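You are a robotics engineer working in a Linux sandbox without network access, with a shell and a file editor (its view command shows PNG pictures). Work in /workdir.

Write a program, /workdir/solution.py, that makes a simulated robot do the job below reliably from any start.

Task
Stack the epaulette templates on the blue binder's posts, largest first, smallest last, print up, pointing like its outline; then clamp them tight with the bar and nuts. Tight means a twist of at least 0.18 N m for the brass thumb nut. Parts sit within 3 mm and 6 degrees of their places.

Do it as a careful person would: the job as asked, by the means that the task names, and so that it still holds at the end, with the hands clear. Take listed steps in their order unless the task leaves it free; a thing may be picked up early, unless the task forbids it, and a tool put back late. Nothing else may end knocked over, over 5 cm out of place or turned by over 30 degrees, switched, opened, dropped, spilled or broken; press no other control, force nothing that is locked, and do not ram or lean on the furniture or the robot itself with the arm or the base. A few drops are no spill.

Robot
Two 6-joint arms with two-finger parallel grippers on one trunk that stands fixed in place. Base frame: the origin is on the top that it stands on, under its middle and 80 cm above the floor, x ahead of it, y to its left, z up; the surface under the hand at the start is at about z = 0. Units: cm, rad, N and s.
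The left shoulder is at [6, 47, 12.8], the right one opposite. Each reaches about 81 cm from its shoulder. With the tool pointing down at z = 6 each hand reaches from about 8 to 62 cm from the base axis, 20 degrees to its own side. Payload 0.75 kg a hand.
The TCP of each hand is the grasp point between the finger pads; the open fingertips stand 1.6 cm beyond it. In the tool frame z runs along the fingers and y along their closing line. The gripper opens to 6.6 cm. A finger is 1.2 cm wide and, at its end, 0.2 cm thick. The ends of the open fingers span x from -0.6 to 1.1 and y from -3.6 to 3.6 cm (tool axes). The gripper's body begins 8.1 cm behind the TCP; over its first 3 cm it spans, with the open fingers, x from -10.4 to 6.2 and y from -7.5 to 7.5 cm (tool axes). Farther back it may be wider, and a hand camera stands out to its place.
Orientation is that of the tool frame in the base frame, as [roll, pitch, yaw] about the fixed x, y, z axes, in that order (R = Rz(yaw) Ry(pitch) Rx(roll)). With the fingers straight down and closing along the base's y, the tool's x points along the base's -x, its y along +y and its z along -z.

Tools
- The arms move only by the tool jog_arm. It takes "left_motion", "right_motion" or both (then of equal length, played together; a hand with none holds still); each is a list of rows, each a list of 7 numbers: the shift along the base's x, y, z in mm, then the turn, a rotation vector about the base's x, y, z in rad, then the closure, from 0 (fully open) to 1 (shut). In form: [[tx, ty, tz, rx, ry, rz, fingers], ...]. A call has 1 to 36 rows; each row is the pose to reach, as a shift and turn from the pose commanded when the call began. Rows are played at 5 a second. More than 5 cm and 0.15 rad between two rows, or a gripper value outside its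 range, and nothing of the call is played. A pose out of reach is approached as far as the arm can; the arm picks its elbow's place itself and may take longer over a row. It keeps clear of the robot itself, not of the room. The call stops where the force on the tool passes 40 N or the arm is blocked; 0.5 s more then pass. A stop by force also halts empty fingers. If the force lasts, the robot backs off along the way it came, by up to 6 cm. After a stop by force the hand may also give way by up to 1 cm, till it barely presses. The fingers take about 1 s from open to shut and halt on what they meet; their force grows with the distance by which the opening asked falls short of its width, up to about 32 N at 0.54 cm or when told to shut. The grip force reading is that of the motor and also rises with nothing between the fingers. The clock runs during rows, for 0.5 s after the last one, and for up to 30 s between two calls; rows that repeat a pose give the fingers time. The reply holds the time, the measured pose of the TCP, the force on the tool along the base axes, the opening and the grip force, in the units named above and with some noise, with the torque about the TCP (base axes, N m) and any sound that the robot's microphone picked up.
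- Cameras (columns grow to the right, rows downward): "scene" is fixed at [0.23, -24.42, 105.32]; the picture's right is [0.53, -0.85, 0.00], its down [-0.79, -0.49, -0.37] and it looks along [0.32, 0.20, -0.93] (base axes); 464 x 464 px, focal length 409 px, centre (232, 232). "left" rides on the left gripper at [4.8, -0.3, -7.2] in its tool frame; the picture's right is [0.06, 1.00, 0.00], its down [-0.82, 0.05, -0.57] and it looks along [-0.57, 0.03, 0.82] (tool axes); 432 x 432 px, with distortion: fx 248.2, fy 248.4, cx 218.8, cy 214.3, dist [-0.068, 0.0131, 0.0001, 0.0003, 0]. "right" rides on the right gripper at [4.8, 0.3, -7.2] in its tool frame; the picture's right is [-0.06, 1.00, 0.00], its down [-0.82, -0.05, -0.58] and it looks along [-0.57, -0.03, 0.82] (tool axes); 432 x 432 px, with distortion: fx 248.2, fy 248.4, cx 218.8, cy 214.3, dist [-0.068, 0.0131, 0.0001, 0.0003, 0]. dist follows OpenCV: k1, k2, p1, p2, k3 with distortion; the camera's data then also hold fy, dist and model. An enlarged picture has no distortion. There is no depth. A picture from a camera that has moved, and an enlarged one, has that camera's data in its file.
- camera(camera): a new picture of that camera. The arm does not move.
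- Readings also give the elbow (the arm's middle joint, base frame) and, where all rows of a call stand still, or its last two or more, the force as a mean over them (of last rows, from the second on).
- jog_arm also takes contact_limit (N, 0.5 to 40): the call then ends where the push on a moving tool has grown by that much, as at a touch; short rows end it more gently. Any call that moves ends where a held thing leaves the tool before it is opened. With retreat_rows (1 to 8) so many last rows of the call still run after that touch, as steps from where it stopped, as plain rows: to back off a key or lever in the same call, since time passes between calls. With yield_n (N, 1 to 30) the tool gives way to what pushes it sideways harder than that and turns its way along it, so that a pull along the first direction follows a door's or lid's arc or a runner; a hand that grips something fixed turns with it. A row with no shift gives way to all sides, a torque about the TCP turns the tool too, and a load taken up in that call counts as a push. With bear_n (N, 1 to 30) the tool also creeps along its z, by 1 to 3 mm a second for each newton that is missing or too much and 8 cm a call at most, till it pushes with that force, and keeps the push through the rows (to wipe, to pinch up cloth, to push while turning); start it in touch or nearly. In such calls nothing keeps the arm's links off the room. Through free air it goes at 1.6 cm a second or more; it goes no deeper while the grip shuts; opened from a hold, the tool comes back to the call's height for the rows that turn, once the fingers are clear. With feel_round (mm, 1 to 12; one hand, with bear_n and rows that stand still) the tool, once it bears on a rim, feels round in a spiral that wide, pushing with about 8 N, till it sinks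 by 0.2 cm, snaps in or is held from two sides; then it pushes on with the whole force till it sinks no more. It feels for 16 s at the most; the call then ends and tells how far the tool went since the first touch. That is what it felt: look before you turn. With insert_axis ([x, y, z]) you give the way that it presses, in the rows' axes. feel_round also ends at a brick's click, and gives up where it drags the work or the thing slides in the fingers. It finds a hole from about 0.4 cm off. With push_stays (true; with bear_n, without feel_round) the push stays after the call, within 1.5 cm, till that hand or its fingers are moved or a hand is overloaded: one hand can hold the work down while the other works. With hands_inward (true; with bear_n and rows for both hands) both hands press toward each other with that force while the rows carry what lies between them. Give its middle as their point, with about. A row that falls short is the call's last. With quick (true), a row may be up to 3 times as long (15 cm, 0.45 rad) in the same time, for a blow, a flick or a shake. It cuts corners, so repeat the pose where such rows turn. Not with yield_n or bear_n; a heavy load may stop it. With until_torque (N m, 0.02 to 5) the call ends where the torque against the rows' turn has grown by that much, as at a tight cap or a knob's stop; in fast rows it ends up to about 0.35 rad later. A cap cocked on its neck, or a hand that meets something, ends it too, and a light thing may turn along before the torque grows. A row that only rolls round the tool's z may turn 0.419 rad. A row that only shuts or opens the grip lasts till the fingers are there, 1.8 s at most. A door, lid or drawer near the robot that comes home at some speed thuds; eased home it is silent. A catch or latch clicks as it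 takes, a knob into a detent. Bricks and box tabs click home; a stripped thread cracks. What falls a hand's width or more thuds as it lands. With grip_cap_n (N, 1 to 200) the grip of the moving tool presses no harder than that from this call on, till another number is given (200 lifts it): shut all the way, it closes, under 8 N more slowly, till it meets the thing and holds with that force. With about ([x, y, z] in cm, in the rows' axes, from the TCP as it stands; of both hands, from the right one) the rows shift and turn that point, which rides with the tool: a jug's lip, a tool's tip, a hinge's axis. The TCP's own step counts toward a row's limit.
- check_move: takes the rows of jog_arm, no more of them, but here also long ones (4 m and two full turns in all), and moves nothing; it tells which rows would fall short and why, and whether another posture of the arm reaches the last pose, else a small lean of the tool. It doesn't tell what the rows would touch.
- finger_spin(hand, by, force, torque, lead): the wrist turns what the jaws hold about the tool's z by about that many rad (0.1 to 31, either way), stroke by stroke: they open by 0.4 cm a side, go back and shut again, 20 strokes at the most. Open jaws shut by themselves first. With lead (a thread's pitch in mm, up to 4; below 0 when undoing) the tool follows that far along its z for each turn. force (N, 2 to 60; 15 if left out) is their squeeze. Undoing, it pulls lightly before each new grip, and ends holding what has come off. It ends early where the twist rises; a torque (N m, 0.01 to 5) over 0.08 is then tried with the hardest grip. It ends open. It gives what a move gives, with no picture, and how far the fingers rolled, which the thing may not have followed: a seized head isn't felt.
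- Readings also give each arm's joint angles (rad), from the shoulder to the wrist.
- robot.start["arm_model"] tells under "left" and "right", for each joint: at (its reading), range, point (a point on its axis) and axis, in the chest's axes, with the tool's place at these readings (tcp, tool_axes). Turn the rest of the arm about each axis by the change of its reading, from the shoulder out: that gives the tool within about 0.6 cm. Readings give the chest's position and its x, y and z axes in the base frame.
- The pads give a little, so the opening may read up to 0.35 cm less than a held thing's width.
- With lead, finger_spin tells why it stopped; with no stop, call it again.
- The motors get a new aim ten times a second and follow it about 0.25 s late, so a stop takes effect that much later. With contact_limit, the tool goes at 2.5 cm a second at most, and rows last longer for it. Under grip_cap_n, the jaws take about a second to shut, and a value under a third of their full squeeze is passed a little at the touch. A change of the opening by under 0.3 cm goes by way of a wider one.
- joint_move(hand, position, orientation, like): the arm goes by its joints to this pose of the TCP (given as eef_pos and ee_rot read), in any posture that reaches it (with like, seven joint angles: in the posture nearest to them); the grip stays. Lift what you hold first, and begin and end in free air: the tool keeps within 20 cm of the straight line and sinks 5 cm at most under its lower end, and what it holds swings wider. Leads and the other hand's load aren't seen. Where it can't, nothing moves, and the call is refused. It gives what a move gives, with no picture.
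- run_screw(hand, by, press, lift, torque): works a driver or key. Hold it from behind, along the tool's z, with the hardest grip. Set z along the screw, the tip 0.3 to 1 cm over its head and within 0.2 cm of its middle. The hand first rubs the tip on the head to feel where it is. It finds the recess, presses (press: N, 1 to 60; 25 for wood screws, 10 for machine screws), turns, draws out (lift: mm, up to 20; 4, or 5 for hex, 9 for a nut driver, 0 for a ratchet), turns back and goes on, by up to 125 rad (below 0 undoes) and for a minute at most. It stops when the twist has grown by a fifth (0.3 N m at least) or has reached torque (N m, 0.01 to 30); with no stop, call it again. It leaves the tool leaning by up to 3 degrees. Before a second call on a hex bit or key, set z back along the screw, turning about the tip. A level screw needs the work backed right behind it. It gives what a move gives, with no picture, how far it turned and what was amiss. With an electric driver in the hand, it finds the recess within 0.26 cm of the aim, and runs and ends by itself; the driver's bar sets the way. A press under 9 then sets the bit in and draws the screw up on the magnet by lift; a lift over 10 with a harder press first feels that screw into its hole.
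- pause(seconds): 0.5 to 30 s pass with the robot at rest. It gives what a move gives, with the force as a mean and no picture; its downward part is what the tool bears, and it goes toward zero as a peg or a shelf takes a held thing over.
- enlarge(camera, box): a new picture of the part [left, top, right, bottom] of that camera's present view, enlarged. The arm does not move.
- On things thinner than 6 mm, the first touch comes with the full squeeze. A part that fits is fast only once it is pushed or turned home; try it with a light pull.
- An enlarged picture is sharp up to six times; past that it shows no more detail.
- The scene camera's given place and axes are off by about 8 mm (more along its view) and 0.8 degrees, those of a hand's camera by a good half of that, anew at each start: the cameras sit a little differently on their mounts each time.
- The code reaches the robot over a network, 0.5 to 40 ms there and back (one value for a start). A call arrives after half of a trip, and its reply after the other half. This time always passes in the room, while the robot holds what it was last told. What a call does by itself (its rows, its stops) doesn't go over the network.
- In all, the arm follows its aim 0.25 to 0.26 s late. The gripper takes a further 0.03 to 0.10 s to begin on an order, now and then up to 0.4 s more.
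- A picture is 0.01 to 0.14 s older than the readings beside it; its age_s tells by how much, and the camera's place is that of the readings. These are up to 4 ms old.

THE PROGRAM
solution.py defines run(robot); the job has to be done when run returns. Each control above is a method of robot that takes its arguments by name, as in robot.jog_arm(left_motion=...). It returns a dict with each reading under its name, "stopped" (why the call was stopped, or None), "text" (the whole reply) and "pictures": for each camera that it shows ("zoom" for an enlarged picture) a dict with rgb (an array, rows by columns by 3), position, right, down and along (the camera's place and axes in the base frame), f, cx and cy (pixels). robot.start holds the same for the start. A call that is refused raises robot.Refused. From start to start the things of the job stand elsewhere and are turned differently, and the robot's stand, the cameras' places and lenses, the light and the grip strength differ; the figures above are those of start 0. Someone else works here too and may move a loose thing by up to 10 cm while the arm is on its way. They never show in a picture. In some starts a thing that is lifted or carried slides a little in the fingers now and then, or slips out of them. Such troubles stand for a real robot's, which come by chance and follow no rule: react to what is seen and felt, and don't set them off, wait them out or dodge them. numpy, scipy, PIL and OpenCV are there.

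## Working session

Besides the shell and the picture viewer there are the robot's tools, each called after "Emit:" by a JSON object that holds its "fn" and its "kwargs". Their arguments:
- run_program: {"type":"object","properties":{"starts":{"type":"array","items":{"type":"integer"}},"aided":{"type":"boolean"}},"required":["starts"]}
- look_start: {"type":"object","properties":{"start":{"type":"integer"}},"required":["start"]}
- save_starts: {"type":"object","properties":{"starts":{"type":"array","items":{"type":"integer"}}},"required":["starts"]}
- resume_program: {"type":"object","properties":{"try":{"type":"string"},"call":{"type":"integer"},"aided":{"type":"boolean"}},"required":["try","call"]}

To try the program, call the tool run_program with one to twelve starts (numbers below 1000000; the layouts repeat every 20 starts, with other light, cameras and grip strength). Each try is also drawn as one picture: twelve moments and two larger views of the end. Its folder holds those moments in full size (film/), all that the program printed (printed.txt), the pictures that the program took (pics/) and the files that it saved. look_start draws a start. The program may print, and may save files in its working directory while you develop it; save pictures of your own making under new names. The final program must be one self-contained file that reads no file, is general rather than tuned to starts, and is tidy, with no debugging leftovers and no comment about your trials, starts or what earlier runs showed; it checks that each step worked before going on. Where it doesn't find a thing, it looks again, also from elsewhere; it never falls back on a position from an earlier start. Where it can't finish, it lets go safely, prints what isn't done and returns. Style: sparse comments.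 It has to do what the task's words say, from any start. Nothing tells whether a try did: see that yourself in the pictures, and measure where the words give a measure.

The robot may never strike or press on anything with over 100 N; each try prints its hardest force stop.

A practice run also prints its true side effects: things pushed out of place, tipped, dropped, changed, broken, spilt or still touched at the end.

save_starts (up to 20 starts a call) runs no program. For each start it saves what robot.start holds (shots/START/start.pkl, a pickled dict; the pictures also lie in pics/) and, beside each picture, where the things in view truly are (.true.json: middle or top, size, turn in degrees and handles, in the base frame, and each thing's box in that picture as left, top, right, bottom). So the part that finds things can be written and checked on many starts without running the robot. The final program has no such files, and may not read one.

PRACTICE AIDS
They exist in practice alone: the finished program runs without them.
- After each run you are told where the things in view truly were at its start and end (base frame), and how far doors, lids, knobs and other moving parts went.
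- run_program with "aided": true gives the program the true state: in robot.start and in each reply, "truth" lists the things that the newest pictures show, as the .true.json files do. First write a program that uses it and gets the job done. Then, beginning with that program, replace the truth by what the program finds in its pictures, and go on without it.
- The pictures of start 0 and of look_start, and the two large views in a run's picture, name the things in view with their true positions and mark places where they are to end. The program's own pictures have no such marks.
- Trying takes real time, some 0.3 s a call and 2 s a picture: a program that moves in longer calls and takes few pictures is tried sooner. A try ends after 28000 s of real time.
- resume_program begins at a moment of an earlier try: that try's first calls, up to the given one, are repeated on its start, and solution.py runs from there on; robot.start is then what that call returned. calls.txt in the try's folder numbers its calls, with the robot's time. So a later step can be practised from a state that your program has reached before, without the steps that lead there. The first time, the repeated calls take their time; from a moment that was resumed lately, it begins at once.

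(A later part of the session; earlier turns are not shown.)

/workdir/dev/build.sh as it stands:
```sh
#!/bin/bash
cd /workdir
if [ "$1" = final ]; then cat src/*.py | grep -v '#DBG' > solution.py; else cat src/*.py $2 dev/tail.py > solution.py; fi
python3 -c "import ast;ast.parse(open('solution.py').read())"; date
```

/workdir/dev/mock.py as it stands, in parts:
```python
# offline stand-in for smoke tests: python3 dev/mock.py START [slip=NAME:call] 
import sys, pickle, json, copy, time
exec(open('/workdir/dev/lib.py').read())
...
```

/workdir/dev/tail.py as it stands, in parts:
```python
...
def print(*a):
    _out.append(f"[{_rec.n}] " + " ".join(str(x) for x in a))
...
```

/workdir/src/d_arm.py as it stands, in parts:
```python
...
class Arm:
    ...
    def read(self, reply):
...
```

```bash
    def turning_pose(self, arm, top, spin):
        """The tool upright on the nut's axis, its tips as low on the nut as keeps them clear of the bar."""
        tips = max(top[2] - 1.1, self.bench.top + 0.55)
        return Pose((*top[:2], tips + TIP_Z), arm.facing(top, spin))

    def wind_back(self, arm, top):
        """Rolls the open hand back for a stroke. A look before and one after tell where the nut is."""
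        first = self.sight_on_post(arm, top)
        if arm.roll(-STROKE - arm.spin, rest=3, until_torque=0.15):
            raise Trouble("the open fingers caught on something")
        sightings = [seen for seen in (first, self.sight_on_post(arm, top)) if seen]
        if not sightings:
            raise Trouble("the nut is not seen on its post")
        return merge(sightings)

    def centre(self, arm, top):
        goal = self.turning_pose(arm, top, arm.spin)
        point = goal.inv()(top)
        miss = arm.tool(point) - top
        if norm(miss[:2]) > 0.13 or abs(miss[2]) > 0.25:
            arm.settle(goal, 0.09, 3, point=point, weights=(1, 1, 0.5, 4, 4, 0))
            arm.relax()
        miss = arm.tool(point) - top
        print("  centre", top - self.bench.post(1 if norm(top - self.bench.post(1)) < 3 else -1), miss, round(np.degrees((arm.tool @ Pose(R=DOWN)).tilt), 1))  #DBG
        if norm(miss[:2]) > 0.35 or abs(miss[2]) > 0.45:
            raise Trouble("the hand does not come to the nut's axis")

    def approach(self, arm, top):
        """Brings the open fingers round the nut, rolled back for a stroke."""
        arm.aim_width(NUT_OPENING)
        self.bench.travel(arm, self.turning_pose(arm, top, -STROKE + 1.3).raised(2.4))
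        arm.anchor()
        arm.grip(NUT_OPENING, rest=2)
        top = self.wind_back(arm, top)
        goal = self.turning_pose(arm, top, -STROKE)
        arm.go(goal.raised(1.6), step=1.0, rest=1)
        arm.go(goal.raised(0.4), step=0.6, rest=1)
        self.centre(arm, top)
        return top

    def grip_nut(self, arm, force):
        arm.grip(0, grip_cap_n=force)
        if abs(arm.width - NUT.width) > 0.5:
            raise Trouble("the fingers missed the nut")

    def run_down(self, arm, top):
        """Turns the nut with a light grip, which slips once it is seated."""
        seat = self.bench.top + NUT_HEIGHT
        for _ in range(10):
            self.grip_nut(arm, LIGHT_GRIP)
            seated = arm.roll(STROKE - arm.spin, 0.2 if top[2] < seat + 0.15 else 0.4, until_torque=SEAT_TWIST)
            print(f"  stroke {arm.spin:.2f} twist {arm.twist:.2f}", arm.force, arm.tool.p - top, bool(seated))  #DBG
            arm.grip(NUT_OPENING, rest=2)
            if seated or norm((arm.tool.p - top)[:2]) > 0.45 or arm.tool.p[2] - TIP_Z < self.bench.top + 0.2:
                break
            top = self.wind_back(arm, top)
            self.centre(arm, top)
        arm.go(arm.tool.raised(2.4), step=1.0)
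        return top

    def tighten(self, arm):
        """Turns on with the hardest grip, and gives the twist that the nut bore."""
        idle = []
        for _ in range(4):
            arm.roll(0.03)
            idle.append(arm.twist)
        self.grip_nut(arm, 200)
        twists = []
        while len(twists) < 16 and (len(twists) < 3 or np.mean(twists[-3:]) < AIMED_TWIST):
            arm.roll(0.025)
            twists.append(arm.twist - np.mean(idle))
        print("  twists", np.array(idle), np.array(twists), arm.reply[arm.side + "_finger_force"])  #DBG
        arm.grip(NUT_OPENING, rest=2)
        arm.go(arm.tool.raised(2.4), step=1.0)
        return np.mean(twists[-3:])

    def screw(self, side, run_down=True):
        bench = self.bench
        top = bench.post(side) + (0.5 if run_down else -0.2) * UP
        arm = min(bench.arms, key=lambda arm: arm.span(self.turning_pose(arm, top, 0)) - 3 * (arm is bench.busy))
        bench.take_turn(arm)
        for _ in range(5):
            try:
                if run_down:
                    top = self.run_down(arm, self.approach(arm, top))
                top = self.approach(arm, top)
                run_down = True
                if top[2] < bench.top + NUT_HEIGHT + 0.25 and self.tighten(arm) > TIGHT_TWIST + 0.04:
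                    return
            except Trouble as trouble:
                print("TROUBLE", trouble)  #DBG
                bench.let_go()
                bench.sight_binder(bench.overlook(bench.on_posts(POST_Z).p, 4.5), moved=True)
                bench.take_turn(arm)
                top = np.r_[bench.post(side)[:2], top[2]]
        raise Trouble("a nut is not tight")


def run(robot):
    bench = Bench(robot)
    stacker, clamper = Stacker(bench), Clamper(bench)
    steps = [("find the binder", bench.prepare)]
    steps += [(f"stack the {shape.name}", partial(stacker.stack, shape)) for shape in TEMPLATES + [BAR]]
    steps += [("put on the first nut", partial(clamper.cap, -1)), ("put on the second nut", partial(clamper.cap, 1)),
              ("tighten the first nut", partial(clamper.screw, -1)), ("tighten the second nut", partial(clamper.screw, 1)),
              ("check that the first nut is still tight", partial(clamper.screw, -1, False))]
    try:
        while steps:
            print("==", steps[0][0], max(arm.reply["t"] for arm in bench.arms))  #DBG
            steps[0][1]()
            steps.pop(0)
    except Trouble as trouble:
        print(f"Stopped: {trouble}. Not done: {', '.join(name for name, _ in steps)}.")
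    try:
        bench.let_go()
        bench.clear_view()
    except Trouble as trouble:
        print(f"The hands could not be put aside: {trouble}.")
    bench.scene.enlarge(bench.binder.p, 9)  #DBG
E
python3 - <<'E'
s=open('/workdir/src/a_head.py').read()
s=s.replace("from itertools import","from functools import partial\nfrom itertools import")
s=s.replace('''PITCH_MM = 1.25
''','''# Sideways shifts to try in turn where a part doesn't go on.
SEEKING = 0.15 * np.array([(0, 0), (0, 0), (0, 1), (0, -1), (1, 0), (-1, 0)])
''')
s=s.replace('''def turn(v):''','''class Lost(Trouble):
    """A part was not found anywhere."""


def turn(v):''')
open('/workdir/src/a_head.py','w').write(s)
s=open('/workdir/src/d_arm.py').read()
s=s.replace('''    def read(self, reply):''','''    def above(self, pose, height):
        """The pose lifted to that height, and drawn toward the shoulder as far as the reach asks."""
        pose = pose.raised(max(height - pose.p[2], 0))
        out = pose(self.wrist) - self.pivots[1]
        excess = norm(out[:2]) - np.sqrt((MAX_SPAN + 1) ** 2 - out[2] ** 2)
        return Pose(pose.p - max(excess, 0) * out * (1, 1, 0) / norm(out[:2]), pose.R)

    def read(self, reply):''')
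open('/workdir/src/d_arm.py','w').write(s)
s=open('/workdir/dev/mock.py').read()
s=s.replace("    def joint_move(s, **k): return s.reply()","""    def joint_move(s, hand, position, orientation, like):
        a = s.arms[hand]; s.cmd[hand] = a.solve(Pose(position, Rotation.from_euler('xyz', orientation).as_matrix()), np.array(like)[JOINTS], a.chain); s.aim[hand] = None
        a.q = np.clip(a.q, s.cmd[hand] - PLAY, s.cmd[hand] + PLAY); return s.reply()""")
s=s.replace("if o is not BAR and P.R[2, 2] > 0: poly(P(z0(rectangle(1.2, .5))), (50, 50, 60))","if o is not BAR and P.R[2, 2] > 0: poly(P(z0(rectangle(1.2, .5))), (50, 50, 60)); cv2.polylines(im, [uv(P(z0(o.mark.corners)))], True, (120, 100, 60), 2, cv2.LINE_8, 4)")
s=s.replace("* 6.283 * 1.0, .8)","* 6.283 * 4.0, .14 if s.cap < 20 else .4)").replace("        s.n += 1\n        for k, rows","        s.n += 1; s.cap = o.get('grip_cap_n', getattr(s, 'cap', 200))\n        for k, rows")
open('/workdir/dev/mock.py','w').write(s)
E
tail -15 dev/mock.py; time python3 dev/mock.py 1 2>&1 | grep -v -E "trim|gap|down" | tail -75 | cut -c1-170
```

```text
        p.update(f=p['f'] * g, fy=None, dist=None, cx=(p['cx'] - box[0]) * g, cy=(p['cy'] - box[1]) * g)
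        a = s.arms.get(camera)
        return dict(pictures={'zoom': s.render(p, a.chain(a.q)[0] @ a.given_mount if a else s.scene, camera if a else None)})
MOCK_SPIN = lambda by, tight, torque: 'tight' if tight else 'rolled'
def slip(height, d=(0, 0, 0)):
    def ev(m, k):
        o = m.held[k][0]
        if m.parts[o].p[2] > height:
            m.parts[o] = m.parts[o].nudged(np.array([d[0], d[1], 0, 0, 0, d[2]])); m.drop(k); return True
    return ev
if __name__ == '__main__':
    m = Mock(int(sys.argv[1]), eval(sys.argv[2]) if len(sys.argv) > 2 else None); t = time.time()
    try: run(m)
    finally: cv2.imwrite('/tmp/mock.png', m.last[..., ::-1])
    print('done', m.t, time.time() - t, [o.name for o in m.stack], [m.parts[f'nut{i}'].p for i in (0, 1)])
Traceback (most recent call last):
  File "/workdir/dev/mock.py", line 124, in <module>
    m = Mock(int(sys.argv[1]), eval(sys.argv[2]) if len(sys.argv) > 2 else None); t = time.time()
  File "/workdir/dev/mock.py", line 11, in __init__
    s.pics = copy.deepcopy(s.start['pictures']); s.scene = View(s.pics['scene']).pose
             ^^^^^^^^^^^^^
AttributeError: 'function' object has no attribute 'deepcopy'
real	0m1.344s
user	0m0.835s
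sys	0m0.272s
```

```bash
cd /workdir && sed -i 's/^import sys, pickle, json, copy, time/import sys, pickle, json, time\nfrom copy import deepcopy/; s/copy\.deepcopy/deepcopy/' dev/mock.py && time python3 dev/mock.py 1 2>&1 | grep -v -E "trim|gap|down" | tail -85 | cut -c1-170
```

```text
  held 0.89 0.87 [ 0.2  0.  -0.4 -0.2  0.3  0.1]
  held 0.90 0.87 [-0.2 -0.   0.2  0.2 -0.7 -0.1]
  holes [-3.01  0.   -0.93  2.99  0.   -0.83]
      mock: dropped clamp bar [34.5  4.   5.3]
  binder left 0.84 1.00 [ 0.  -0.1  0.5  0.7  0.3  0. ]
  placed 0.99 1.00 [ 0.   0.4  0.9 -0.7  0.1 -0.1]
== put on the first nut 228.49999999999704
  noted thumb nut [20.22 -8.31  2.3 ] 0 0 False
  noted thumb nut [52.04 11.28  2.3 ] -0 0 False
  nut 1.00 1.00 [20.17 -8.24  2.3 ] 0
  plan left 0.15 0.41
  near 1.00 1.00 [-0.3  0.4  0.2  0.  -0.  -0. ]
  at grasp [ 0.3  0.2  0.  -0.2 -0.1  0. ] [0. 0. 0.]
  width 2.76 2.68 32.0
  held 0.94 0.81 [ 0.  -0.1 -0.   0.  -0.   0. ]
  held 0.92 0.81 [ 0. -0. -0.  0. -0.  0.]
  nut on post [-0.    0.01 -0.9 ]
      mock: dropped nut1 [34.49  6.99  7.41]
  capped [-0.01  0.    0.51]
== put on the second nut 270.29999999999524
  nut 1.00 1.00 [52.57 11.56  1.4 ] 0
  plan left 0.15 0.29
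  near 0.98 1.00 [ 0.1  0.1  0.2 -0.   0.  -0. ]
  at grasp [-0.3 -0.2  0.  -0.1 -0.1 -0.1] [0. 0. 0.]
  width 2.76 2.68 32.0
  held 0.92 0.83 [-0. -0. -0. -0.  0. -0.]
  held 0.91 0.83 [-0.   0.   0.1 -0.   0.  -0. ]
  nut on post [-0.02  0.02 -0.9 ]
      mock: dropped nut0 [34.49  0.99  7.38]
  capped [-0.02  0.01  0.49]
== tighten the first nut 298.0999999999941
  centre [-0.01  0.01  0.49] [-0. -0. -0.] 0.0
  stroke 2.70 twist 0.00 [0. 0. 0.] [-0.01 -0.01  0.55] False
      mock: dropped nut1 [34.5   7.    7.31]
  centre [-0.    0.03  0.4 ] [-0.01 -0.02  0.1 ] 0.0
  stroke 2.69 twist 0.00 [0. 0. 0.] [-0.02 -0.03  0.64] False
      mock: dropped nut1 [34.5  7.   7.2]
  centre [0.   0.02 0.29] [-0.01 -0.02  0.2 ] 0.0
  stroke 2.69 twist 0.00 [0. 0. 0.] [-0.02 -0.03  0.75] False
      mock: dropped nut1 [34.5   7.    7.09]
  centre [-0.    0.02  0.18] [-0.02 -0.01 -0.  ] 0.0
  stroke 2.70 twist 0.00 [0. 0. 0.] [-0.02 -0.02  0.54] False
      mock: dropped nut1 [34.5   7.    6.98]
  centre [-0.    0.03  0.07] [-0.02 -0.02  0.11] 0.0
  stroke 2.69 twist 0.00 [0. 0. 0.] [-0.02 -0.02  0.66] False
      mock: dropped nut1 [34.5   7.    6.88]
  centre [ 0.    0.02 -0.03] [-0.02 -0.01  0.13] 0.0
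  stroke 2.69 twist 0.00 [0. 0. 0.] [-0.03 -0.02  0.76] False
      mock: dropped nut1 [34.5   7.    6.77]
  centre [-0.    0.02 -0.14] [-0.02 -0.01  0.13] 0.0
  stroke 0.89 twist 0.14 [0. 0. 0.] [-0.01 -0.03  0.87] True
      mock: dropped nut1 [34.5  7.   6.7]
  centre [-0.01  0.01 -0.21] [-0.01 -0.01 -0.  ] 0.0
  twists [0. 0. 0. 0.] [0.24 0.34 0.4 ] 32.0
      mock: dropped nut1 [34.5  7.   6.7]
== tighten the second nut 398.69999999999
  centre [-0.02  0.    0.48] [ 0.  0. -0.] 0.0
  stroke 2.70 twist 0.00 [0. 0. 0.] [-0.   -0.    0.54] False
      mock: dropped nut0 [34.5   1.    7.27]
  centre [-0.01  0.03  0.37] [-0.01 -0.02  0.11] 0.0
  stroke 2.69 twist 0.00 [0. 0. 0.] [-0.01 -0.03  0.66] False
      mock: dropped nut0 [34.5   1.    7.16]
  centre [-0.01  0.02  0.26] [-0.01 -0.02  0.21] 0.0
  stroke 2.69 twist 0.00 [0. 0. 0.] [-0.02 -0.02  0.76] False
      mock: dropped nut0 [34.5   1.    7.05]
  centre [-0.01  0.02  0.16] [-0.01 -0.01 -0.  ] 0.0
  stroke 2.70 twist 0.00 [0. 0. 0.] [-0.02 -0.01  0.54] False
      mock: dropped nut0 [34.5   1.    6.95]
  centre [-0.01  0.02  0.05] [-0.01 -0.01  0.11] 0.0
  stroke 2.69 twist 0.00 [0. 0. 0.] [-0.02 -0.02  0.65] False
      mock: dropped nut0 [34.5   1.    6.84]
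  centre [-0.01  0.02 -0.06] [-0.01 -0.01  0.11] 0.0
  stroke 2.69 twist 0.00 [0. 0. 0.] [-0.02 -0.02  0.76] False
      mock: dropped nut0 [34.5   1.    6.73]
  centre [-0.01  0.03 -0.17] [-0.01 -0.01  0.11] 0.0
  stroke -0.90 twist 0.14 [0. 0. 0.] [ 0.   -0.02  0.87] True
      mock: dropped nut0 [34.5  1.   6.7]
  centre [-0.01  0.02 -0.2 ] [-0.01 -0.   -0.  ] 0.0
  twists [0. 0. 0. 0.] [0.24 0.34 0.4 ] 32.0
      mock: dropped nut0 [34.5  1.   6.7]
== check that the first nut is still tight 492.09999999998627
  centre [-0.01  0.02 -0.21] [-0.01 -0.01  0.  ] 0.0
  twists [0. 0. 0. 0.] [0.4 0.4 0.4] 32.0
      mock: dropped nut1 [34.5  7.   6.7]
done 519.4999999999872 45.28549003601074 ['template 3XL', 'template 2XL', 'template XL', 'template L', 'template M', 'template S', 'clamp bar'] [array([34.5,  1. ,  6.7])
real	0m45.994s
user	0m44.339s
sys	0m0.325s
```

```bash
cd /workdir && dev/build.sh && cat > dev/sum.py <<'E'
import sys, glob, re, numpy as np
for d in sorted(glob.glob(f'/workdir/runs/{sys.argv[1]}*')):
    try: L = open(d + '/out.txt').read().split('\n')
    except FileNotFoundError: print(d, 'no out'); continue
    steps = [l for l in L if '== ' in l]
    print(d.split('/')[-1], '| last:', steps[-1] if steps else '', '| calls', re.findall(r'\[(\d+)\]', '\n'.join(l[:7] for l in L))[-1])
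    step = ''
    for i, l in enumerate(L):
        if '== ' in l: step = l.split('== ')[1].rsplit(' ', 1)[0].split(' the ')[-1]
        v = re.search(r'held (\S+) (\S+) \[(.*)\]', l)
        if v:
            x = np.array(v.group(3).split(), float)
            if np.abs(x[:3]).max() > 3 or np.abs(x[3:]).max() > 5 or float(v.group(1)) < .62: print('   ', step, l[:100])
        if re.search('TROUBLE|Stopped|Traceback|Error|could not', l): print('   ', step, l[:150])
        if 'twists' in l: print('   ', re.sub(r'\s+', ' ', l.replace('0.', '.'))[:130])
    n = lambda k: sum(k in l for l in L)
    print('    holes', n(' holes '), 'nutpost', n('nut on post'), 'strokes', n(' stroke '), 'sights', n(' sight '))
E
```

```text
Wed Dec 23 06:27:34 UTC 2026
```

Emit:
{"fn": "run_program", "kwargs": {"starts": [0,2,3,14,18]}}

```text
start 0: the program ran to its end; ended at 393 s after 235 calls; force stops 0; side effects: none; picture: runs/013_start0/film.png
truly, at the start (base frame, cm): epaulette template middle [26.5, 35.8, 1.9], turned -90.0 degrees; epaulette template middle [18.5, -7.8, 1.9], turned -90.0 degrees; epaulette template middle [34.5, -7.8, 1.9], turned -90.0 degrees; epaulette template middle [18.5, 35.8, 1.9], turned -90.0 degrees; epaulette template middle [34.5, 35.8, 1.9], turned -90.0 degrees; epaulette template middle [26.5, -7.8, 1.9], turned -90.0 degrees; clamp bar middle [19.0, 14.0, 2.1], turned -90.0 degrees; brass thumb nut middle [45.3, 23.6, 0.7], turned -75.0 degrees; brass thumb nut middle [20.5, 2.4, 1.6], turned -94.0 degrees; cuff tab pattern middle [48.5, -37.9, 0.1], turned 90.0 degrees; waist tab pattern middle [49.5, -37.2, 0.3], turned 90.0 degrees; pocket facing pattern middle [49.2, -37.1, 0.2], turned 90.0 degrees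; foil wrapped pen middle [55.9, -46.2, 0.5], turned 172.0 degrees; amber ballpoint pen middle [55.6, -47.2, 0.4], turned 173.0 degrees; blank pattern card middle [26.2, -36.5, 0.1], turned 90.0 degrees; pocket flap pattern middle [51.0, -32.9, 0.4], turned 90.0 degrees
truly, at the end (base frame, cm): epaulette template middle [29.5, 14.1, 2.3], turned -90.0 degrees; epaulette template middle [29.5, 14.0, 2.7], turned -90.0 degrees; epaulette template middle [29.5, 13.9, 3.1], turned -89.0 degrees; epaulette template middle [18.5, 35.8, 1.9], turned -90.0 degrees; epaulette template middle [34.5, 35.8, 1.9], turned -90.0 degrees; epaulette template middle [26.5, -7.8, 1.9], turned -90.0 degrees; clamp bar middle [19.0, 14.0, 2.1], turned -90.0 degrees; brass thumb nut middle [45.3, 23.6, 0.7], turned -75.0 degrees; brass thumb nut middle [20.5, 2.4, 1.6], turned -94.0 degrees; rubber stamp middle [38.0, 51.0, 3.9], turned 115.0 degrees; iron pattern weight middle [26.5, 54.5, 2.4], turned 90.0 degrees; blank pattern card middle [26.2, -36.5, 0.1], turned 90.0 degrees; iron pattern weight middle [19.0, 50.0, 2.4], turned 90.0 degrees; pen pot middle [20.0, 64.0, 4.9], turned 90.0 degrees; ink pad middle [37.0, 62.5, 0.8], turned 90.0 degrees; eraser middle [50.0, 50.0, 0.6], turned 140.0 degrees

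start 2: the program ran to its end; ended at 342 s after 205 calls; force stops 0; side effects: none; picture: runs/013_start2/film.png
truly, at the start (base frame, cm): epaulette template middle [31.5, 30.8, 1.9], turned -90.0 degrees; epaulette template middle [23.5, -12.8, 1.9], turned -90.0 degrees; epaulette template middle [39.5, -12.8, 1.9], turned -90.0 degrees; epaulette template middle [23.5, 30.8, 1.9], turned -90.0 degrees; epaulette template middle [39.5, 30.8, 1.9], turned -90.0 degrees; epaulette template middle [31.5, -12.8, 1.9], turned -90.0 degrees; clamp bar middle [24.0, 9.0, 2.1], turned -90.0 degrees; brass thumb nut middle [48.9, 31.3, 0.7], turned 29.0 degrees; brass thumb nut middle [30.5, 19.9, 1.6], turned 88.0 degrees; blank pattern card middle [31.2, -41.5, 0.1], turned 90.0 degrees; cuff tab pattern middle [53.5, -42.9, 0.1], turned 90.0 degrees; waist tab pattern middle [54.5, -42.2, 0.3], turned 90.0 degrees; pocket facing pattern middle [54.2, -42.1, 0.2], turned 90.0 degrees; pocket flap pattern middle [56.0, -37.9, 0.4], turned 90.0 degrees; foil wrapped pen middle [60.9, -51.2, 0.5], turned 172.0 degrees; amber ballpoint pen middle [60.6, -52.2, 0.4], turned 173.0 degrees
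truly, at the end (base frame, cm): epaulette template middle [34.7, 9.2, 2.3], turned -89.0 degrees; epaulette template middle [34.6, 9.2, 2.7], turned -90.0 degrees; epaulette template middle [34.7, 9.1, 3.1], turned -90.0 degrees; epaulette template middle [34.6, 9.1, 5.3], turned -90.0 degrees; epaulette template middle [39.6, 30.9, 1.9], turned -90.0 degrees; epaulette template middle [31.6, -12.7, 1.9], turned -90.0 degrees; clamp bar middle [24.1, 9.1, 2.1], turned -90.0 degrees; brass thumb nut middle [48.9, 31.3, 0.7], turned 29.0 degrees; brass thumb nut middle [30.6, 20.0, 1.6], turned 88.0 degrees; pen pot middle [25.0, 59.0, 4.9], turned 90.0 degrees; iron pattern weight middle [31.5, 49.5, 2.4], turned 90.0 degrees; iron pattern weight middle [24.0, 45.0, 2.4], turned 90.0 degrees; rubber stamp middle [43.0, 46.0, 3.9], turned 115.0 degrees; blank pattern card middle [31.2, -41.5, 0.1], turned 90.0 degrees; ink pad middle [42.0, 57.5, 0.8], turned 90.0 degrees; eraser middle [55.0, 45.0, 0.6], turned 140.0 degrees

start 3: the program ran to its end; ended at 448 s after 268 calls; force stops 0; side effects: none; picture: runs/013_start3/film.png
truly, at the start (base frame, cm): epaulette template middle [26.5, 35.8, 1.9], turned -90.0 degrees; epaulette template middle [18.5, -7.8, 1.9], turned -90.0 degrees; epaulette template middle [34.5, -7.8, 1.9], turned -90.0 degrees; epaulette template middle [18.5, 35.8, 1.9], turned -90.0 degrees; epaulette template middle [34.5, 35.8, 1.9], turned -90.0 degrees; epaulette template middle [26.5, -7.8, 1.9], turned -90.0 degrees; clamp bar middle [19.0, 14.0, 2.1], turned -90.0 degrees; brass thumb nut middle [38.2, 20.6, 1.6], turned -124.0 degrees; brass thumb nut middle [15.9, 23.8, 1.6], turned 61.0 degrees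; cuff tab pattern middle [48.5, -37.9, 0.1], turned 90.0 degrees; waist tab pattern middle [49.5, -37.2, 0.3], turned 90.0 degrees; pocket facing pattern middle [49.2, -37.1, 0.2], turned 90.0 degrees; foil wrapped pen middle [55.9, -46.2, 0.5], turned 172.0 degrees; amber ballpoint pen middle [55.6, -47.2, 0.4], turned 173.0 degrees; rubber stamp middle [38.0, 51.0, 3.9], turned 115.0 degrees; blank pattern card middle [26.2, -36.5, 0.1], turned 90.0 degrees
truly, at the end (base frame, cm): epaulette template middle [29.5, 14.0, 2.3], turned -91.0 degrees; epaulette template middle [29.6, 13.9, 2.7], turned -90.0 degrees; epaulette template middle [29.5, 13.9, 3.1], turned -90.0 degrees; epaulette template middle [18.5, 35.8, 1.9], turned -90.0 degrees; epaulette template middle [34.5, 35.8, 1.9], turned -90.0 degrees; epaulette template middle [26.5, -7.8, 1.9], turned -90.0 degrees; clamp bar middle [19.0, 14.0, 2.1], turned -90.0 degrees; brass thumb nut middle [38.2, 20.6, 1.6], turned -124.0 degrees; brass thumb nut middle [15.9, 23.8, 1.6], turned 61.0 degrees; rubber stamp middle [38.0, 51.0, 3.9], turned 115.0 degrees; iron pattern weight middle [26.5, 54.5, 2.4], turned 90.0 degrees; iron pattern weight middle [19.0, 50.0, 2.4], turned 90.0 degrees; pen pot middle [20.0, 64.0, 4.9], turned 90.0 degrees; blank pattern card middle [26.2, -36.5, 0.1], turned 90.0 degrees; ink pad middle [37.0, 62.5, 0.8], turned 90.0 degrees; eraser middle [50.0, 50.0, 0.6], turned 140.0 degrees

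start 14: the program ran to its end; ended at 498 s after 320 calls; force stops 0; side effects: none; picture: runs/013_start14/film.png
truly, at the start (base frame, cm): epaulette template middle [31.5, 35.8, 1.9], turned -90.0 degrees; epaulette template middle [23.5, -7.8, 1.9], turned -90.0 degrees; epaulette template middle [39.5, -7.8, 1.9], turned -90.0 degrees; epaulette template middle [23.5, 35.8, 1.9], turned -90.0 degrees; epaulette template middle [39.5, 35.8, 1.9], turned -90.0 degrees; epaulette template middle [31.5, -7.8, 1.9], turned -90.0 degrees; clamp bar middle [24.0, 14.0, 2.1], turned -90.0 degrees; brass thumb nut middle [26.1, 3.0, 1.6], turned -33.0 degrees; brass thumb nut middle [33.8, 0.7, 1.6], turned 77.0 degrees; template binder middle [34.5, 14.0, 3.9], turned -90.0 degrees; template board middle [31.5, 14.0, 0.9], turned -90.0 degrees; iron pattern weight middle [24.0, 50.0, 2.4], turned 90.0 degrees; rubber stamp middle [43.0, 51.0, 3.9], turned 115.0 degrees; iron pattern weight middle [31.5, 54.5, 2.4], turned 90.0 degrees; pen pot middle [25.0, 64.0, 4.9], turned 90.0 degrees; eraser middle [55.0, 50.0, 0.6], turned 140.0 degrees
truly, at the end (base frame, cm): epaulette template middle [34.5, 14.1, 2.3], turned -90.0 degrees; epaulette template middle [34.6, 14.0, 2.7], turned -90.0 degrees; epaulette template middle [34.6, 14.1, 3.1], turned -90.0 degrees; epaulette template middle [34.6, 14.1, 3.5], turned -90.0 degrees; epaulette template middle [34.6, 14.0, 5.3], turned -91.0 degrees; epaulette template middle [31.5, -7.8, 1.9], turned -90.0 degrees; clamp bar middle [24.0, 14.0, 2.1], turned -90.0 degrees; brass thumb nut middle [26.1, 3.0, 1.6], turned -33.0 degrees; brass thumb nut middle [33.8, 0.7, 1.6], turned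 77.0 degrees; iron pattern weight middle [31.5, 54.5, 2.4], turned 90.0 degrees; iron pattern weight middle [24.0, 50.0, 2.4], turned 90.0 degrees; pen pot middle [25.0, 64.0, 4.9], turned 90.0 degrees; rubber stamp middle [43.0, 51.0, 3.9], turned 115.0 degrees; blank pattern card middle [31.2, -36.5, 0.1], turned 90.0 degrees; ink pad middle [42.0, 62.5, 0.8], turned 90.0 degrees; pattern ticket middle [56.0, 61.0, 0.1], turned 81.0 degrees

start 18: the program ran to its end; ended at 278 s after 143 calls; force stops 0; side effects: none; picture: runs/013_start18/film.png
truly, at the start (base frame, cm): epaulette template middle [31.5, 30.8, 1.9], turned -90.0 degrees; epaulette template middle [23.5, -12.8, 1.9], turned -90.0 degrees; epaulette template middle [39.5, -12.8, 1.9], turned -90.0 degrees; epaulette template middle [23.5, 30.8, 1.9], turned -90.0 degrees; epaulette template middle [39.5, 30.8, 1.9], turned -90.0 degrees; epaulette template middle [31.5, -12.8, 1.9], turned -90.0 degrees; clamp bar middle [24.0, 9.0, 2.1], turned -90.0 degrees; brass thumb nut middle [44.0, 16.4, 1.2], turned 118.0 degrees; brass thumb nut middle [25.6, -1.4, 1.6], turned -135.0 degrees; template binder middle [34.5, 9.0, 3.9], turned -90.0 degrees; template board middle [31.5, 9.0, 0.9], turned -90.0 degrees; iron pattern weight middle [24.0, 45.0, 2.4], turned 90.0 degrees; rubber stamp middle [43.0, 46.0, 3.9], turned 115.0 degrees; iron pattern weight middle [31.5, 49.5, 2.4], turned 90.0 degrees; pen pot middle [25.0, 59.0, 4.9], turned 90.0 degrees; tape measure middle [57.4, -24.7, 0.8], its own corners [[62.9, -50.5, 1.2], [50.6, 11.6, 1.6], [50.6, 11.5, 0.0], [62.8, -49.4, 0.0]], 50% lying open
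truly, at the end (base frame, cm): epaulette template middle [34.5, 9.1, 2.3], turned -90.0 degrees; epaulette template middle [34.5, 9.2, 5.3], turned -91.0 degrees; epaulette template middle [39.5, -12.8, 1.9], turned -90.0 degrees; epaulette template middle [23.5, 30.8, 1.9], turned -90.0 degrees; epaulette template middle [39.5, 30.8, 1.9], turned -90.0 degrees; epaulette template middle [31.5, -12.8, 1.9], turned -90.0 degrees; clamp bar middle [24.0, 9.0, 2.1], turned -90.0 degrees; brass thumb nut middle [44.0, 16.4, 1.2], turned 118.0 degrees; brass thumb nut middle [25.6, -1.4, 1.6], turned -135.0 degrees; pen pot middle [25.0, 59.0, 4.9], turned 90.0 degrees; iron pattern weight middle [31.5, 49.5, 2.4], turned 90.0 degrees; iron pattern weight middle [24.0, 45.0, 2.4], turned 90.0 degrees; rubber stamp middle [43.0, 46.0, 3.9], turned 115.0 degrees; blank pattern card middle [31.3, -41.5, 0.1], turned 90.0 degrees; ink pad middle [42.0, 57.5, 0.8], turned 90.0 degrees; eraser middle [55.0, 45.0, 0.6], turned 140.0 degrees
```

```bash
cd /workdir && python3 dev/sum.py 013; wc -l src/*.py; ls runs
```

```text
013_start0 | last: [118] == stack the template L 177.3 | calls 234
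    template L [129] TROUBLE the fingers missed the template L
    template L [149] TROUBLE the fingers missed the template L
    template L [168] TROUBLE the fingers missed the template L
    template L [187] TROUBLE the fingers missed the template L
    template L [206] TROUBLE the fingers missed the template L
    template L [225] TROUBLE the fingers missed the template L
    template L [234] Stopped: the template L is not on the posts. Not done: stack the template L, stack the template M, stack the template S, stack the clamp bar, pu
    holes 4 nutpost 0 strokes 0 sights 18
013_start14 | last: [220] == stack the template M 318.9 | calls 312
    template XL [117] TROUBLE the template XL is not where it was
    template XL [186] TROUBLE the template XL does not go over the posts
    template M [312] Stopped: the template M was not found. Not done: stack the template M, stack the template S, stack the clamp bar, put on the first nut, put on t
    holes 12 nutpost 0 strokes 0 sights 20
013_start18 | last: [57] == stack the template 2XL 101.2 | calls 139
    template 3XL [44]   held 1.00 0.75 [-5.1  2.1 -0.5 -0.4 -0.1 -0.4]
    template 2XL [139] Stopped: the template 2XL was not found. Not done: stack the template 2XL, stack the template XL, stack the template L, stack the template M, st
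    holes 2 nutpost 0 strokes 0 sights 7
013_start2 | last: [114] == stack the template L 174.0 | calls 201
    template L [201] Stopped: the template L was not found. Not done: stack the template L, stack the template M, stack the template S, stack the clamp bar, put on t
    holes 4 nutpost 0 strokes 0 sights 10
013_start3 | last: [151] == stack the template L 233.1 | calls 267
    template L [162] TROUBLE the fingers missed the template L
    template L [182] TROUBLE the fingers missed the template L
    template L [201] TROUBLE the fingers missed the template L
    template L [220] TROUBLE the fingers missed the template L
    template L [239] TROUBLE the fingers missed the template L
    template L [258] TROUBLE the fingers missed the template L
    template L [267] Stopped: the template L is not on the posts. Not done: stack the template L, stack the template M, stack the template S, stack the clamp bar, pu
    holes 5 nutpost 0 strokes 0 sights 21
   87 src/a_head.py
  110 src/b_shapes.py
  175 src/c_vision.py
  308 src/d_arm.py
  145 src/e_find.py
  246 src/f_job.py
  157 src/g_flats.py
  288 src/h_nuts.py
 1516 total
002_start1
003_start0
004_start0
005_start3
005_start8
006_start1
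006_start12
006_start14
006_start4
006_start6
007_start1
007_start14
008_start1
008_start14
008_start3
008_start6
009_start1
009_start14
009_start3
010_start1
011_start1
012_start1
013_start0
013_start14
013_start18
013_start2
013_start3
```

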